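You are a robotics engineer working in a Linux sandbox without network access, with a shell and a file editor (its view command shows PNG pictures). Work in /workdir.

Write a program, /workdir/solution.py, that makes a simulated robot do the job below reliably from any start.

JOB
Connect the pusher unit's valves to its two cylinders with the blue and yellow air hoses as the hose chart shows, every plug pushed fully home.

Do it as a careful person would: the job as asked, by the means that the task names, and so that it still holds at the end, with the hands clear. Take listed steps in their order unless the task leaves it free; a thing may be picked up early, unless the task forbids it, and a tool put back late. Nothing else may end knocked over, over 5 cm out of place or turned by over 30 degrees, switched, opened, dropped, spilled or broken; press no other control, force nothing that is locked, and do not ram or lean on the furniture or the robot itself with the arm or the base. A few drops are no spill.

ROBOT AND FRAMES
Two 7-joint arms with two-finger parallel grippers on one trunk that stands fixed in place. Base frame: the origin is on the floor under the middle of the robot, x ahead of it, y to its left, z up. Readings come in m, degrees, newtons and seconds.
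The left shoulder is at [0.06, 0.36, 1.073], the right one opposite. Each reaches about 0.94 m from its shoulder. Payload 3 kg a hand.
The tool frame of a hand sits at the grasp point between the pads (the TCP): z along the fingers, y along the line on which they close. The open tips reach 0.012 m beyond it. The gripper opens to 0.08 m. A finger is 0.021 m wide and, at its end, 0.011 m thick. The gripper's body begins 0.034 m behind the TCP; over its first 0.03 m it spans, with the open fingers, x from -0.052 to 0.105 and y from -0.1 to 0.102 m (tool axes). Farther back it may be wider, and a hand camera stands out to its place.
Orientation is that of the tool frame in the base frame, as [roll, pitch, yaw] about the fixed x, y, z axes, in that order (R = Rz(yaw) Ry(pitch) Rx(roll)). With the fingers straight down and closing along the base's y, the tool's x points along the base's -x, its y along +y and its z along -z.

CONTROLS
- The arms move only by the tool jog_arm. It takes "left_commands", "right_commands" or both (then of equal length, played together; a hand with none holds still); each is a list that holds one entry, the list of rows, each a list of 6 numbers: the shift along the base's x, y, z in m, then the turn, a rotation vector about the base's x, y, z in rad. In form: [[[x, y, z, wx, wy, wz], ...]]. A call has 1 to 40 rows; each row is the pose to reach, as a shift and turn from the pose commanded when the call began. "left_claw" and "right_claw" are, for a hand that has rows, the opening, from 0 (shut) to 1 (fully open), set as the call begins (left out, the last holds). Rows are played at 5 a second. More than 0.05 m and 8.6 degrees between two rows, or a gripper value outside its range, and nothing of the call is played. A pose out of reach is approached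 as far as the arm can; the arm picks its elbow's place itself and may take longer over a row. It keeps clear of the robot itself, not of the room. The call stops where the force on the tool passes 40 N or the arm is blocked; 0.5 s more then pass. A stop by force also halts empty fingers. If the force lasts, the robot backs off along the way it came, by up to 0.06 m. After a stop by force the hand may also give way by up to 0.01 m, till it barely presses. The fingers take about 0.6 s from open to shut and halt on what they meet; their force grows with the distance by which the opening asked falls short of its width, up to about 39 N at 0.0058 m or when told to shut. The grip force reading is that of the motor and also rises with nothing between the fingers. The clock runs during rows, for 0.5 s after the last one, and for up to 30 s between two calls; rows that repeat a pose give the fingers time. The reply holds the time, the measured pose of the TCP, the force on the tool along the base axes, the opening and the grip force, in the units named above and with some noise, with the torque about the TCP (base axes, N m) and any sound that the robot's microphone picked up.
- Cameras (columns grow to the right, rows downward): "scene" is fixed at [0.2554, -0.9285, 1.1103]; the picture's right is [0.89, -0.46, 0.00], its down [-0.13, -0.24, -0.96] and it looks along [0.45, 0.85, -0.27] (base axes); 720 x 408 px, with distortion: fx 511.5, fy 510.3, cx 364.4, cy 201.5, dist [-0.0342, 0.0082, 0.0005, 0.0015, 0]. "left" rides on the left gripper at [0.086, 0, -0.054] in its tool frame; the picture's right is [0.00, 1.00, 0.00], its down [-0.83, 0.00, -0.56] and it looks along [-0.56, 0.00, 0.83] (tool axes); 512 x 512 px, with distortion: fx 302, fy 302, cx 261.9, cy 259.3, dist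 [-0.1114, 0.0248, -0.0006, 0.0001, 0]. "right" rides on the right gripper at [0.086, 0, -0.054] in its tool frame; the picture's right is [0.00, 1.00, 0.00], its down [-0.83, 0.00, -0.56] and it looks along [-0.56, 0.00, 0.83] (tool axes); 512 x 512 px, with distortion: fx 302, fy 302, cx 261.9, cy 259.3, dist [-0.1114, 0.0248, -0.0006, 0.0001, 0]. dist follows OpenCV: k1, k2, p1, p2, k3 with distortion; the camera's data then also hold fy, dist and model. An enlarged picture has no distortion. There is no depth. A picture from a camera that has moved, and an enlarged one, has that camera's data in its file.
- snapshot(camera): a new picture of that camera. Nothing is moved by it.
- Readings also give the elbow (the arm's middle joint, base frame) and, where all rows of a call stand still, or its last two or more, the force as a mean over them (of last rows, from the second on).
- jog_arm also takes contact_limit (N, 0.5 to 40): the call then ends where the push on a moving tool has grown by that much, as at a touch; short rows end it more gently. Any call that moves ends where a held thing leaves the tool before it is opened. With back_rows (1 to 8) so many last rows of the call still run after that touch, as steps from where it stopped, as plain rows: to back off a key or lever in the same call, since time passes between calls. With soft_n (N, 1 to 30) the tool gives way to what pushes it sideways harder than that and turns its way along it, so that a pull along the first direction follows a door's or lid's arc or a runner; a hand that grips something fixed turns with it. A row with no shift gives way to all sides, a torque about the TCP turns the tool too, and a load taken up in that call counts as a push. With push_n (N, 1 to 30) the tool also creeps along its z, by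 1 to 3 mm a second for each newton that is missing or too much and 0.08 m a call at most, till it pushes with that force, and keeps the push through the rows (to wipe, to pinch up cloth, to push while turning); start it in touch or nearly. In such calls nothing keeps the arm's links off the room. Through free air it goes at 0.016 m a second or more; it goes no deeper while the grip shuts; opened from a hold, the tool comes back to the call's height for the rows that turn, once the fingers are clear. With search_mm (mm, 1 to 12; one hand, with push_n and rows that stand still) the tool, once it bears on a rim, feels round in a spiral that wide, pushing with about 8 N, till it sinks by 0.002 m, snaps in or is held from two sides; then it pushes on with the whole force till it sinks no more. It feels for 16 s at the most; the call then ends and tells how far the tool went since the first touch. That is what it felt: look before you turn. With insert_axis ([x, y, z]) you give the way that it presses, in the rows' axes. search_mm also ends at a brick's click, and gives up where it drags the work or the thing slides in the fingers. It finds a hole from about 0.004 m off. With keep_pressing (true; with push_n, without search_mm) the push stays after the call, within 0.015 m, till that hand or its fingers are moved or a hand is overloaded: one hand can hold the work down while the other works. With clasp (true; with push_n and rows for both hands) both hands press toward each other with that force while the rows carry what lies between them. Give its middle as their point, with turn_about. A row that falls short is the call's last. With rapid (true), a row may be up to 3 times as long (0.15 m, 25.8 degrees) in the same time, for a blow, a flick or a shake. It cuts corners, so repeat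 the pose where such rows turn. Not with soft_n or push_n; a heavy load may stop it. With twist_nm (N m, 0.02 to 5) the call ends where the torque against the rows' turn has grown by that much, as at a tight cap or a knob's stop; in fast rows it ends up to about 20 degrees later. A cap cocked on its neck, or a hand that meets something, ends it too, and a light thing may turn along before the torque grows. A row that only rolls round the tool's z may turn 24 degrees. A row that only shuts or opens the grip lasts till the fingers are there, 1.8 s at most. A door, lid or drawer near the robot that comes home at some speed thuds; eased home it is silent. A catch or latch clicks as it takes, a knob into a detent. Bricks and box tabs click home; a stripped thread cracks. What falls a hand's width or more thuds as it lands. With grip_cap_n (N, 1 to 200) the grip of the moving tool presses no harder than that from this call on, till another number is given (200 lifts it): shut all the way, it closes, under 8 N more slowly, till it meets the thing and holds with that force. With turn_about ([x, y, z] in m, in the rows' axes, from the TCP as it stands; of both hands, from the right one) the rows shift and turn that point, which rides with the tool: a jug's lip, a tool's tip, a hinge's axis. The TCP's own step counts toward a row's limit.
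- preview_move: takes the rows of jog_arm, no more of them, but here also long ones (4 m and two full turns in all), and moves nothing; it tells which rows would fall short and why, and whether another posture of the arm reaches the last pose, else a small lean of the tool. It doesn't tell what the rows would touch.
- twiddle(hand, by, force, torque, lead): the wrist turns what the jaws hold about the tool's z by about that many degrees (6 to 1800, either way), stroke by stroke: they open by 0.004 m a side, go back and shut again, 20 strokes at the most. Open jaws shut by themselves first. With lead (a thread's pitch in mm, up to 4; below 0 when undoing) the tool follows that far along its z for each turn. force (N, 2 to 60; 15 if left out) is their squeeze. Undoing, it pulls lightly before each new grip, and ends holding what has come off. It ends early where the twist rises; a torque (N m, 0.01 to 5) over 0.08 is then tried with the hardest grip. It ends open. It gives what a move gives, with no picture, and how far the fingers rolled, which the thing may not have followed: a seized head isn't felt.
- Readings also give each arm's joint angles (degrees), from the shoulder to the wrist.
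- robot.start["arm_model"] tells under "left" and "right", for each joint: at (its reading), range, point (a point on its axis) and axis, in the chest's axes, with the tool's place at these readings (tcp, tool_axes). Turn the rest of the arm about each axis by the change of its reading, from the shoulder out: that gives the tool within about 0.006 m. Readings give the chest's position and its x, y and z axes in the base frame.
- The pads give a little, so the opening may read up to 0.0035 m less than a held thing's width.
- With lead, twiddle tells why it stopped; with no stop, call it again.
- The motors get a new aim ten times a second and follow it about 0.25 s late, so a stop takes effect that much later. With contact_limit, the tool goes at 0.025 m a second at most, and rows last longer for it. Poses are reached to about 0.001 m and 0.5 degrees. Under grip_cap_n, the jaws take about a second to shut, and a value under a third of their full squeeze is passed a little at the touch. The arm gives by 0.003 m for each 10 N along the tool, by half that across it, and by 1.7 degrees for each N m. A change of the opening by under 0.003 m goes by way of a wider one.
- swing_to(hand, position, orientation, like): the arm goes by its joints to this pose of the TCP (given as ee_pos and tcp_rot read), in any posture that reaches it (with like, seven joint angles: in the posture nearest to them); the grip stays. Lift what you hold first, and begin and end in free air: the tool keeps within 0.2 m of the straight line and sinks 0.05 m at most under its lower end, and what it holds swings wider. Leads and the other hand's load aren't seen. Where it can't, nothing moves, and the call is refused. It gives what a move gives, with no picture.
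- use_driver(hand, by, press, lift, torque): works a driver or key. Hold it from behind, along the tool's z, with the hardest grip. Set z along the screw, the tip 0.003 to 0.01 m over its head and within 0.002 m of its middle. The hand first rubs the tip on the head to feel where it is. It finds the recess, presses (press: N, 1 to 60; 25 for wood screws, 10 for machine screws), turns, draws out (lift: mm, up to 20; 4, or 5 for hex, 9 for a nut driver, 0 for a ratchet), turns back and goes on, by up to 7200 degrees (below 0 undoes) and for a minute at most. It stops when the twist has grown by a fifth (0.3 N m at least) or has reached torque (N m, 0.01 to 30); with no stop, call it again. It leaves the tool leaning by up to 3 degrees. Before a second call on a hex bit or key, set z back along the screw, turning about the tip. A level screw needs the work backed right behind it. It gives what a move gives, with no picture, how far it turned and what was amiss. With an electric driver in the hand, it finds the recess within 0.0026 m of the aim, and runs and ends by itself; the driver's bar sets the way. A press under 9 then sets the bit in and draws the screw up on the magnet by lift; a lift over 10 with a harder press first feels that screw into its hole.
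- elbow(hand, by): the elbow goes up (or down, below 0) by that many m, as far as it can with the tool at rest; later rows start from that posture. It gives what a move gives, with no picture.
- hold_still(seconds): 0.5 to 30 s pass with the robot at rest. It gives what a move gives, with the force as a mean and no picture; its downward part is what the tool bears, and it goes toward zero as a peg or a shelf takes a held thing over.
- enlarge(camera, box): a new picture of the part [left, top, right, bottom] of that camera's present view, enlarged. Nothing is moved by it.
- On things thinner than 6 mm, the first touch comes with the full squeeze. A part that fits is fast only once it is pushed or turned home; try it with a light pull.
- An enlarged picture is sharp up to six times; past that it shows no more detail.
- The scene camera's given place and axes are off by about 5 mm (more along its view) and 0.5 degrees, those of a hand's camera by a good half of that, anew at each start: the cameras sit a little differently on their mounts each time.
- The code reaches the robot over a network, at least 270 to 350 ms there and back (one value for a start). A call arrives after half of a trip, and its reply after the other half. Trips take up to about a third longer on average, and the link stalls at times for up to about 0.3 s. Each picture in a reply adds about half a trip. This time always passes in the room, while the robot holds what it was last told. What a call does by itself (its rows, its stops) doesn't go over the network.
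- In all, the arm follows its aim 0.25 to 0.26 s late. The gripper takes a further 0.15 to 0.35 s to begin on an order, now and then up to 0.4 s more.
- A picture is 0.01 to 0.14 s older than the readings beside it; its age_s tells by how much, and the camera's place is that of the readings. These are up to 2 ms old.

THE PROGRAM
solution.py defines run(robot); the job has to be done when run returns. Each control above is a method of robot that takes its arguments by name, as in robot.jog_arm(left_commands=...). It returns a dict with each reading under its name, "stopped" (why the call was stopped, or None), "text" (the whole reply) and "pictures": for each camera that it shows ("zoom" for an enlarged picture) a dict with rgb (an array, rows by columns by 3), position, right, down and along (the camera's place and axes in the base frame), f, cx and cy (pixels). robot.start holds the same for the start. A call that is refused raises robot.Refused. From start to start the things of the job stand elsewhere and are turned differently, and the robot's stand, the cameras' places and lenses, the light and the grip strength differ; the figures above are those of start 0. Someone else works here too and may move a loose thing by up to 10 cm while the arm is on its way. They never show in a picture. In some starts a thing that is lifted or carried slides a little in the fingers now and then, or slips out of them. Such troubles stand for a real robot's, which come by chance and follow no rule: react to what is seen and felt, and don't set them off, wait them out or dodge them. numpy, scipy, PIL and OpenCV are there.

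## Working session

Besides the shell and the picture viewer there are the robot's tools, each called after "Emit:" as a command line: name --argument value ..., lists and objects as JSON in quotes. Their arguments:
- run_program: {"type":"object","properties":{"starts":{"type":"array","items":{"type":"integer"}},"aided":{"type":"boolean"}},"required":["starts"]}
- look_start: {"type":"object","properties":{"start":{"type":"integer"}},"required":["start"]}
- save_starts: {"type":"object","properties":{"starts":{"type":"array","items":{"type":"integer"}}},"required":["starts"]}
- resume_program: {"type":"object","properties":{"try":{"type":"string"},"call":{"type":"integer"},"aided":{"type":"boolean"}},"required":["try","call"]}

Start 0 reads:
clock: 0.0
left_ee_pos: [0.4089, 0.0388, 1.0524]
left_tcp_rot: [180.0, 0.0, -180.0]
left_wrist_force: [0.6, 0.2, 0.4]
left_torque: [0.02, -0.03, 0.04]
left_width: 0.0801
left_grip_force: 0.1
left_joint angles: [-12.5, -18.8, 52.4, 133.8, 17.3, 59.2, 29.3]
left_elbow: [0.0236, 0.2803, 1.3872]
right_ee_pos: [0.4259, -0.2993, 1.0436]
right_tcp_rot: [180.0, 0.0, -180.0]
right_wrist_force: [-0.3, 0.3, 0.6]
right_torque: [-0.05, 0.0, 0.01]
right_width: 0.0797
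right_grip_force: 0.1
right_joint angles: [4.5, -29.8, 4.7, 152.4, 2.8, 57.4, 7.2]
right_elbow: [-0.0262, -0.3578, 1.3875]
chest position: [-0.0, -0.0001, 1.073]
chest axes: [[1.0, 0.0, 0.0], [0.0, 1.0, 0.0], [0.0, 0.0, 1.0]]
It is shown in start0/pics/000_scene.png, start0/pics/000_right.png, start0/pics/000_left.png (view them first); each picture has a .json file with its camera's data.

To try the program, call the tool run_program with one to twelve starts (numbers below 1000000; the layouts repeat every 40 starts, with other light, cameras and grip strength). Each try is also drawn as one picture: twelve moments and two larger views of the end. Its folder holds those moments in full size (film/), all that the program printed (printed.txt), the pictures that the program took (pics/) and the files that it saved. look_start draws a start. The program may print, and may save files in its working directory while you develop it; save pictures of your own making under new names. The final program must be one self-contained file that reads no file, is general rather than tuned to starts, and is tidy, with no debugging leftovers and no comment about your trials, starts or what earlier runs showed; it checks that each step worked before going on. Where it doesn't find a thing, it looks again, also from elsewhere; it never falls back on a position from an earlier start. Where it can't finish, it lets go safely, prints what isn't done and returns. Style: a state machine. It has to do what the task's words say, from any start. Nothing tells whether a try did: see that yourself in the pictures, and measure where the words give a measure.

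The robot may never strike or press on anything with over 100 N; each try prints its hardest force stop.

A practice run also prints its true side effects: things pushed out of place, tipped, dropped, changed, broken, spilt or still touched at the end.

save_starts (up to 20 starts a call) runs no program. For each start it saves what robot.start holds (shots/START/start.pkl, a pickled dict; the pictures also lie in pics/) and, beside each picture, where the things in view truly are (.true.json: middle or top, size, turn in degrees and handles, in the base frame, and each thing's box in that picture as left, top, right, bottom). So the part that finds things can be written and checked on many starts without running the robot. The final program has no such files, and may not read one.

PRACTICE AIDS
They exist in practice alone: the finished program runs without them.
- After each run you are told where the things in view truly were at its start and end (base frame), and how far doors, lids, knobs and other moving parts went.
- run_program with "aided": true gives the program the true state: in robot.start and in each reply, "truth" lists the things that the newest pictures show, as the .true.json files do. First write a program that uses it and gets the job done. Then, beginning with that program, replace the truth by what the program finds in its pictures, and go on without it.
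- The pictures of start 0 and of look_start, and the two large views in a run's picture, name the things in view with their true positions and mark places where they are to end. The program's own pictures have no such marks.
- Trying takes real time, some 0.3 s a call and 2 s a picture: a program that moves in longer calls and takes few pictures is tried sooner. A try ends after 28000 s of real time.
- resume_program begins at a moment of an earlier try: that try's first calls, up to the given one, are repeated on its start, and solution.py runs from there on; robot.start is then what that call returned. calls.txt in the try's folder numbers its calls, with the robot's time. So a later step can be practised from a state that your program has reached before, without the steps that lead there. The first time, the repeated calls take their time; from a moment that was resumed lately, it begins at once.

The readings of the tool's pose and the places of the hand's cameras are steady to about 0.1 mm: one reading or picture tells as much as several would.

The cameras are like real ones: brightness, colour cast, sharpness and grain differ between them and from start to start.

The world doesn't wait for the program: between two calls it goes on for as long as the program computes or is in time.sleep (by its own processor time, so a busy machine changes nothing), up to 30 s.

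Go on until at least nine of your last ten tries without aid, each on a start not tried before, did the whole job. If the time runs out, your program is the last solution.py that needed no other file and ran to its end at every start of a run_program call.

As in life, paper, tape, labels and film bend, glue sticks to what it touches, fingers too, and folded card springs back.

```bash
cd /workdir; ls -laR . | head -50; cat start0/pics/*.json; nproc; python3 -c "import cv2, numpy, scipy; print(cv2.__version__, numpy.__version__, scipy.__version__)"
```

```text
.:
total 16
drwxr-xr-x  4 agent agent 4096 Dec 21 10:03 .
drwxr-xr-x 22 root  root  4096 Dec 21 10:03 ..
drwxr-xr-x  2 agent agent 4096 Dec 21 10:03 pics
drwxr-xr-x  3 agent agent 4096 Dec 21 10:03 start0

./pics:
total 8
drwxr-xr-x 2 agent agent 4096 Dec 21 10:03 .
drwxr-xr-x 4 agent agent 4096 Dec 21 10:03 ..

./start0:
total 12
drwxr-xr-x 3 agent agent 4096 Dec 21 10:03 .
drwxr-xr-x 4 agent agent 4096 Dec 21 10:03 ..
drwxr-xr-x 2 agent agent 4096 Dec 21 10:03 pics

./start0/pics:
total 1012
drwxr-xr-x 2 agent agent   4096 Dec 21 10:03 .
drwxr-xr-x 3 agent agent   4096 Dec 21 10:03 ..
-rw-r--r-- 1 agent agent    276 Jan  1  1970 000_left.json
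-rw-r--r-- 1 agent agent 319040 Jan  1  1970 000_left.png
-rw-r--r-- 1 agent agent    275 Jan  1  1970 000_right.json
-rw-r--r-- 1 agent agent 306823 Jan  1  1970 000_right.png
-rw-r--r-- 1 agent agent    276 Jan  1  1970 000_scene.json
-rw-r--r-- 1 agent agent 386137 Jan  1  1970 000_scene.png
{"position": [0.3221, 0.0392, 1.1063], "right": [-0.0008, 1.0, -0.0013], "down": [0.8268, 0.0015, 0.5625], "along": [0.5625, -0.0006, -0.8268], "f": 302.0, "cx": 261.9, "cy": 259.3, "fy": 302.0, "dist": [-0.1114, 0.0248, -0.0006, 0.0001, 0], "model": "radial", "age_s": 0.057}{"position": [0.3402, -0.298, 1.0975], "right": [-0.0008, 1.0, -0.0018], "down": [0.8267, 0.0016, 0.5626], "along": [0.5626, -0.001, -0.8267], "f": 302.0, "cx": 261.9, "cy": 259.3, "fy": 302.0, "dist": [-0.1114, 0.0248, -0.0006, 0.0001, 0], "model": "radial", "age_s": 0.046}{"position": [0.2554, -0.9285, 1.1103], "right": [0.8856, -0.4645, 0.0], "down": [-0.1262, -0.2407, -0.9624], "along": [0.447, 0.8522, -0.2718], "f": 511.5, "cx": 364.4, "cy": 201.5, "fy": 510.3, "dist": [-0.0342, 0.0082, 0.0005, 0.0015, 0], "model": "radial", "age_s": 0.054}2
4.12.0 2.3.5 1.16.1
```

View /workdir/start0/pics/000_scene.png

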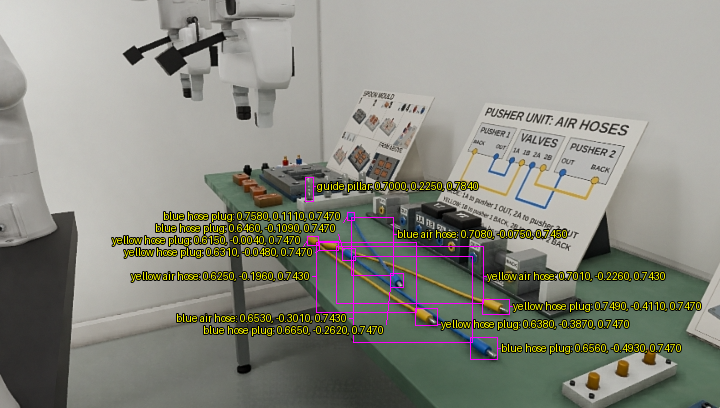

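View /workdir/start0/pics/000_left.png

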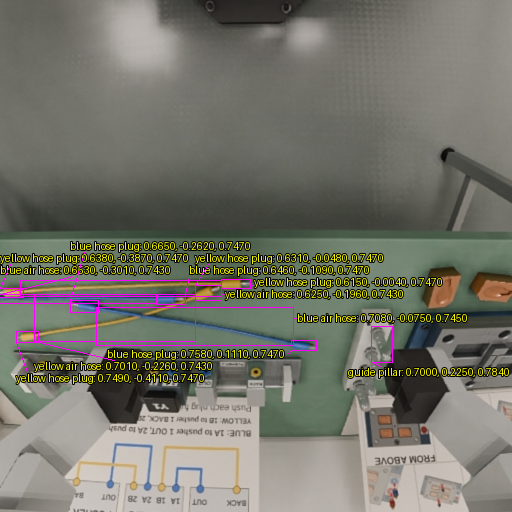

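View /workdir/start0/pics/000_right.png

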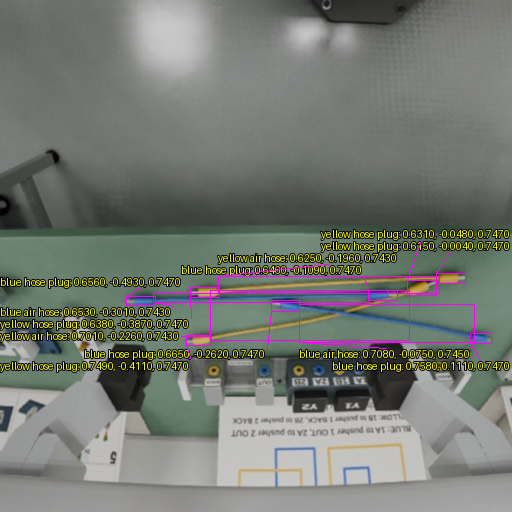

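Emit:
save_starts --starts '[0,1,2,3,4,5,6,7,8,9,10,11,12,13,14,15,16,17,18,19]'

```text
shots/0: start.pkl, pics/000_scene.true.json, pics/000_right.true.json, pics/000_left.true.json
shots/1: start.pkl, pics/000_scene.true.json, pics/000_right.true.json, pics/000_left.true.json
shots/2: start.pkl, pics/000_scene.true.json, pics/000_right.true.json, pics/000_left.true.json
shots/3: start.pkl, pics/000_scene.true.json, pics/000_right.true.json, pics/000_left.true.json
shots/4: start.pkl, pics/000_scene.true.json, pics/000_right.true.json, pics/000_left.true.json
shots/5: start.pkl, pics/000_scene.true.json, pics/000_right.true.json, pics/000_left.true.json
shots/6: start.pkl, pics/000_scene.true.json, pics/000_right.true.json, pics/000_left.true.json
shots/7: start.pkl, pics/000_scene.true.json, pics/000_right.true.json, pics/000_left.true.json
shots/8: start.pkl, pics/000_scene.true.json, pics/000_right.true.json, pics/000_left.true.json
shots/9: start.pkl, pics/000_scene.true.json, pics/000_right.true.json, pics/000_left.true.json
shots/10: start.pkl, pics/000_scene.true.json, pics/000_right.true.json, pics/000_left.true.json
shots/11: start.pkl, pics/000_scene.true.json, pics/000_right.true.json, pics/000_left.true.json
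shots/12: start.pkl, pics/000_scene.true.json, pics/000_right.true.json, pics/000_left.true.json
shots/13: start.pkl, pics/000_scene.true.json, pics/000_right.true.json, pics/000_left.true.json
shots/14: start.pkl, pics/000_scene.true.json, pics/000_right.true.json, pics/000_left.true.json
shots/15: start.pkl, pics/000_scene.true.json, pics/000_right.true.json, pics/000_left.true.json
shots/16: start.pkl, pics/000_scene.true.json, pics/000_right.true.json, pics/000_left.true.json
shots/17: start.pkl, pics/000_scene.true.json, pics/000_right.true.json, pics/000_left.true.json
shots/18: start.pkl, pics/000_scene.true.json, pics/000_right.true.json, pics/000_left.true.json
shots/19: start.pkl, pics/000_scene.true.json, pics/000_right.true.json, pics/000_left.true.json
```

Emit:
look_start --start 1

```text
clock: 0.0
left_ee_pos: [0.4788, 0.0782, 1.065]
left_tcp_rot: [180.0, 0.0, -180.0]
left_wrist_force: [-0.9, -0.9, 0.3]
left_torque: [0.01, -0.03, 0.0]
left_width: 0.0799
left_grip_force: 0.2
left_joint angles: [22.7, -7.0, 10.9, 127.5, 1.5, 59.4, 32.8]
left_elbow: [0.0957, 0.3282, 1.3943]
right_ee_pos: [0.4673, -0.3072, 1.1108]
right_tcp_rot: [-180.0, 0.0, -180.0]
right_wrist_force: [-0.7, -0.9, -0.5]
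right_torque: [-0.02, -0.01, -0.03]
right_width: 0.0802
right_grip_force: 0.0
right_joint angles: [2.0, -25.8, 4.8, 139.0, 2.3, 66.8, 5.4]
right_elbow: [-0.0047, -0.3555, 1.3949]
chest position: [-0.0001, 0.0002, 1.073]
chest axes: [[1.0, 0.0, 0.0], [0.0, 1.0, 0.0], [0.0, 0.0, 1.0]]
pictures: runs/002_start1/pics/000_scene.png, runs/002_start1/pics/000_right.png, runs/002_start1/pics/000_left.png
```

Emit:
save_starts --starts '[20,21,22,23,24,25,26,27,28,29,30,31,32,33,34,35,36,37,38,39]'

```text
shots/20: start.pkl, pics/000_scene.true.json, pics/000_right.true.json, pics/000_left.true.json
shots/21: start.pkl, pics/000_scene.true.json, pics/000_right.true.json, pics/000_left.true.json
shots/22: start.pkl, pics/000_scene.true.json, pics/000_right.true.json, pics/000_left.true.json
shots/23: start.pkl, pics/000_scene.true.json, pics/000_right.true.json, pics/000_left.true.json
shots/24: start.pkl, pics/000_scene.true.json, pics/000_right.true.json, pics/000_left.true.json
shots/25: start.pkl, pics/000_scene.true.json, pics/000_right.true.json, pics/000_left.true.json
shots/26: start.pkl, pics/000_scene.true.json, pics/000_right.true.json, pics/000_left.true.json
shots/27: start.pkl, pics/000_scene.true.json, pics/000_right.true.json, pics/000_left.true.json
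shots/28: start.pkl, pics/000_scene.true.json, pics/000_right.true.json, pics/000_left.true.json
shots/29: start.pkl, pics/000_scene.true.json, pics/000_right.true.json, pics/000_left.true.json
shots/30: start.pkl, pics/000_scene.true.json, pics/000_right.true.json, pics/000_left.true.json
shots/31: start.pkl, pics/000_scene.true.json, pics/000_right.true.json, pics/000_left.true.json
shots/32: start.pkl, pics/000_scene.true.json, pics/000_right.true.json, pics/000_left.true.json
shots/33: start.pkl, pics/000_scene.true.json, pics/000_right.true.json, pics/000_left.true.json
shots/34: start.pkl, pics/000_scene.true.json, pics/000_right.true.json, pics/000_left.true.json
shots/35: start.pkl, pics/000_scene.true.json, pics/000_right.true.json, pics/000_left.true.json
shots/36: start.pkl, pics/000_scene.true.json, pics/000_right.true.json, pics/000_left.true.json
shots/37: start.pkl, pics/000_scene.true.json, pics/000_right.true.json, pics/000_left.true.json
shots/38: start.pkl, pics/000_scene.true.json, pics/000_right.true.json, pics/000_left.true.json
shots/39: start.pkl, pics/000_scene.true.json, pics/000_right.true.json, pics/000_left.true.json
```

```bash
cd /workdir; ls shots/0 shots/0/pics; cat shots/0/pics/000_right.true.json; echo; python3 -c "
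import pickle
d=pickle.load(open('shots/0/start.pkl','rb'))
for k,v in d.items():
    if k=='pictures':
        for c,p in v.items():
            print(c,{kk:(vv if kk!='rgb' else vv.shape) for kk,vv in p.items()})
    else: print(k,':',v)
"
```

```text
shots/0:
pics
start.pkl

shots/0/pics:
000_left.json
000_left.png
000_left.true.json
000_right.json
000_right.png
000_right.true.json
000_scene.json
000_scene.png
000_scene.true.json
{"time_s": 0.0, "things": [{"name": "blue air hose", "centre": [0.653, -0.301, 0.743], "corners": [[0.647, -0.129, 0.747], [0.647, -0.129, 0.747], [0.656, -0.473, 0.747], [0.656, -0.473, 0.747]], "top_z": 0.747, "box": [153, 293, 369, 302]}, {"name": "blue hose plug", "centre": [0.646, -0.109, 0.747], "size": [0.014, 0.014, 0.044], "yaw": 3.0, "tilt": 90, "foot_top_z": [0.739, 0.755], "box": [368, 290, 397, 300]}, {"name": "blue hose plug", "centre": [0.656, -0.493, 0.747], "size": [0.014, 0.014, 0.044], "yaw": -179.0, "tilt": 90, "foot_top_z": [0.739, 0.755], "box": [126, 296, 155, 305]}, {"name": "yellow air hose", "centre": [0.625, -0.196, 0.743], "corners": [[0.616, -0.024, 0.747], [0.616, -0.024, 0.747], [0.637, -0.368, 0.747], [0.637, -0.368, 0.747]], "top_z": 0.747, "box": [218, 276, 439, 293]}, {"name": "yellow hose plug", "centre": [0.615, -0.004, 0.747], "size": [0.014, 0.014, 0.044], "yaw": -177.0, "tilt": 90, "foot_top_z": [0.739, 0.755], "box": [436, 273, 465, 283]}, {"name": "yellow hose plug", "centre": [0.638, -0.387, 0.747], "size": [0.014, 0.014, 0.044], "yaw": 4.0, "tilt": 90, "foot_top_z": [0.739, 0.755], "box": [190, 287, 219, 297]}, {"name": "blue air hose", "centre": [0.708, -0.075, 0.745], "corners": [[0.754, 0.091, 0.747], [0.67, -0.242, 0.747], [0.67, -0.242, 0.747], [0.754, 0.091, 0.747]], "top_z": 0.748, "box": [299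, 304, 474, 342]}, {"name": "blue hose plug", "centre": [0.758, 0.111, 0.747], "size": [0.014, 0.014, 0.044], "yaw": 168.0, "tilt": 92, "foot_top_z": [0.738, 0.756], "box": [470, 333, 491, 343]}, {"name": "blue hose plug", "centre": [0.665, -0.262, 0.747], "size": [0.014, 0.014, 0.044], "yaw": -14.0, "tilt": 90, "foot_top_z": [0.739, 0.755], "box": [271, 300, 299, 311]}, {"name": "yellow air hose", "centre": [0.701, -0.226, 0.743], "corners": [[0.641, -0.065, 0.747], [0.641, -0.065, 0.747], [0.744, -0.392, 0.747], [0.744, -0.392, 0.747]], "top_z": 0.747, "box": [210, 290, 409, 340]}, {"name": "yellow hose plug", "centre": [0.631, -0.048, 0.747], "size": [0.014, 0.014, 0.044], "yaw": -152.0, "tilt": 90, "foot_top_z": [0.739, 0.755], "box": [407, 280, 436, 295]}, {"name": "yellow hose plug", "centre": [0.749, -0.411, 0.747], "size": [0.014, 0.014, 0.044], "yaw": 12.0, "tilt": 90, "foot_top_z": [0.739, 0.755], "box": [186, 335, 211, 345]}, {"name": "guide pillar", "centre": [0.7, 0.225, 0.784], "size": [0.022, 0.022, 0.076], "yaw": 0.0, "tilt": 0, "foot_top_z": [0.746, 0.822]}]}
stopped : None
text : clock: 0.0
left_ee_pos: [0.4089, 0.0388, 1.0524]
left_tcp_rot: [180.0, 0.0, -180.0]
left_wrist_force: [0.6, 0.2, 0.4]
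left_torque: [0.02, -0.03, 0.04]
left_width: 0.0801
left_grip_force: 0.1
left_joint angles: [-12.5, -18.8, 52.4, 133.8, 17.3, 59.2, 29.3]
left_elbow: [0.0236, 0.2803, 1.3872]
right_ee_pos: [0.4259, -0.2993, 1.0436]
right_tcp_rot: [180.0, 0.0, -180.0]
right_wrist_force: [-0.3, 0.3, 0.6]
right_torque: [-0.05, 0.0, 0.01]
right_width: 0.0797
right_grip_force: 0.1
right_joint angles: [4.5, -29.8, 4.7, 152.4, 2.8, 57.4, 7.2]
right_elbow: [-0.0262, -0.3578, 1.3875]
chest position: [-0.0, -0.0001, 1.073]
chest axes: [[1.0, 0.0, 0.0], [0.0, 1.0, 0.0], [0.0, 0.0, 1.0]]
clock : 0.0
left_ee_pos : [0.4089, 0.0388, 1.0524]
left_tcp_rot : [180.0, 0.0, -180.0]
left_wrist_force : [0.6, 0.2, 0.4]
left_torque : [0.02, -0.03, 0.04]
left_width : 0.0801
left_grip_force : 0.1
left_joint angles : [-12.5, -18.8, 52.4, 133.8, 17.3, 59.2, 29.3]
left_elbow : [0.0236, 0.2803, 1.3872]
right_ee_pos : [0.4259, -0.2993, 1.0436]
right_tcp_rot : [180.0, 0.0, -180.0]
right_wrist_force : [-0.3, 0.3, 0.6]
right_torque : [-0.05, 0.0, 0.01]
right_width : 0.0797
right_grip_force : 0.1
right_joint angles : [4.5, -29.8, 4.7, 152.4, 2.8, 57.4, 7.2]
right_elbow : [-0.0262, -0.3578, 1.3875]
chest position : [-0.0, -0.0001, 1.073]
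chest axes : [[1.0, 0.0, 0.0], [0.0, 1.0, 0.0], [0.0, 0.0, 1.0]]
scene {'position': array([ 0.2554, -0.9285,  1.1103]), 'right': array([ 0.8856, -0.4645,  0.    ]), 'down': array([-0.1262, -0.2407, -0.9624]), 'along': array([ 0.447 ,  0.8522, -0.2718]), 'f': 511.5, 'cx': 364.4, 'cy': 201.5, 'fy': 510.3, 'dist': array([-0.0342,  0.0082,  0.0005,  0.0015,  0.    ]), 'model': 'radial', 'age_s': 0.054, 'rgb': (408, 720, 3)}
right {'position': array([ 0.3402, -0.298 ,  1.0975]), 'right': array([-8.0e-04,  1.0e+00, -1.8e-03]), 'down': array([0.8267, 0.0016, 0.5626]), 'along': array([ 0.5626, -0.001 , -0.8267]), 'f': 302.0, 'cx': 261.9, 'cy': 259.3, 'fy': 302.0, 'dist': array([-1.114e-01,  2.480e-02, -6.000e-04,  1.000e-04,  0.000e+00]), 'model': 'radial', 'age_s': 0.046, 'rgb': (512, 512, 3)}
left {'position': array([0.3221, 0.0392, 1.1063]), 'right': array([-8.0e-04,  1.0e+00, -1.3e-03]), 'down': array([0.8268, 0.0015, 0.5625]), 'along': array([ 5.625e-01, -6.000e-04, -8.268e-01]), 'f': 302.0, 'cx': 261.9, 'cy': 259.3, 'fy': 302.0, 'dist': array([-1.114e-01,  2.480e-02, -6.000e-04,  1.000e-04,  0.000e+00]), 'model': 'radial', 'age_s': 0.057, 'rgb': (512, 512, 3)}
arm_model : {'left': {'at': [-12.46, -18.83, 52.36, 133.76, 17.31, 59.18, 29.29], 'range': [[-164.0, 164.0], [-99.0, 99.0], [-164.0, 164.0], [6.0, 174.0], [-164.0, 164.0], [-33.0, 179.0], [-209.0, 119.0]], 'point': [[0.06, 0.36, 0.0], [0.06, 0.36, 0.0], [-0.0396, 0.338, 0.2991], [0.0211, 0.2845, 0.3153], [0.3319, 0.082, 0.1863], [0.3319, 0.082, 0.1863], [0.4087, 0.039, 0.0793]], 'axis': [[0.0, 0.0, -1.0], [-0.2158, 0.9764, 0.0], [0.3152, 0.0697, -0.9465], [0.6, 0.7581, 0.2556], [-0.7491, 0.4201, 0.5123], [0.4892, 0.8722, 0.0], [-0.0001, 0.0, 1.0]], 'slides': [False, False, False, False, False, False, False], 'tcp': [0.4087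, 0.039, -0.0207], 'tool_axes': [[-1.0, 0.0, -0.0001], [0.0, 1.0, 0.0], [0.0001, 0.0, -1.0]]}, 'right': {'at': [4.55, -29.8, 4.73, 152.36, 2.79, 57.38, 7.15], 'range': [[-164.0, 164.0], [-99.0, 99.0], [-164.0, 164.0], [6.0, 174.0], [-164.0, 164.0], [-33.0, 179.0], [-209.0, 119.0]], 'point': [[0.06, -0.36, 0.0], [0.06, -0.36, 0.0], [-0.0966, -0.3725, 0.2742], [-0.026, -0.36, 0.3151], [0.3385, -0.3102, 0.1775], [0.3385, -0.3102, 0.1775], [0.4258, -0.2993, 0.0705]], 'axis': [[0.0, 0.0, 1.0], [-0.0793, 0.9969, 0.0], [-0.4955, -0.0394, 0.8677], [-0.1504, 0.9878, -0.041], [0.8358, 0.1049, -0.539], [-0.1245, 0.9922, 0.0], [0.0, 0.0, -1.0]], 'slides': [False, False, False, False, False, False, False], 'tcp': [0.4258, -0.2993, -0.0295], 'tool_axes': [[-1.0, 0.0, 0.0], [0.0, 1.0, 0.0], [0.0, 0.0, -1.0]]}}
```

View /workdir/runs/002_start1/pics/000_scene.png

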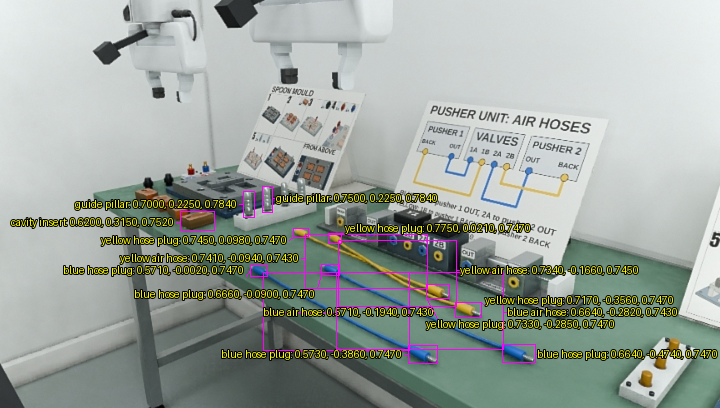

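```bash
cd /workdir; mkdir -p dev; cat > dev/mont.py <<'E'
import sys, cv2, numpy as np
def montage(imgs, cols, out):
    h=max(i.shape[0] for i in imgs); w=max(i.shape[1] for i in imgs)
    rows=(len(imgs)+cols-1)//cols
    M=np.zeros((rows*h,cols*w,3),np.uint8)
    for k,i in enumerate(imgs):
        r,c=divmod(k,cols); M[r*h:r*h+i.shape[0],c*w:c*w+i.shape[1]]=i
    cv2.imwrite(out,M)
if __name__=='__main__':
    out=sys.argv[1]; cols=int(sys.argv[2])
    montage([cv2.imread(f) for f in sys.argv[3:]],cols,out)
E
python3 - <<'E'
import sys; sys.path.insert(0,'dev')
from mont import *
for b in range(2):
    ims=[]
    for s in range(b*20,b*20+20):
        i=cv2.imread(f'shots/{s}/pics/000_scene.png')[60:408,200:720].copy()
        cv2.putText(i,str(s),(5,25),0,0.9,(0,0,255),2); ims.append(i)
    montage(ims,4,f'dev/m{b}.png')
E
```

```text
(no output)
```

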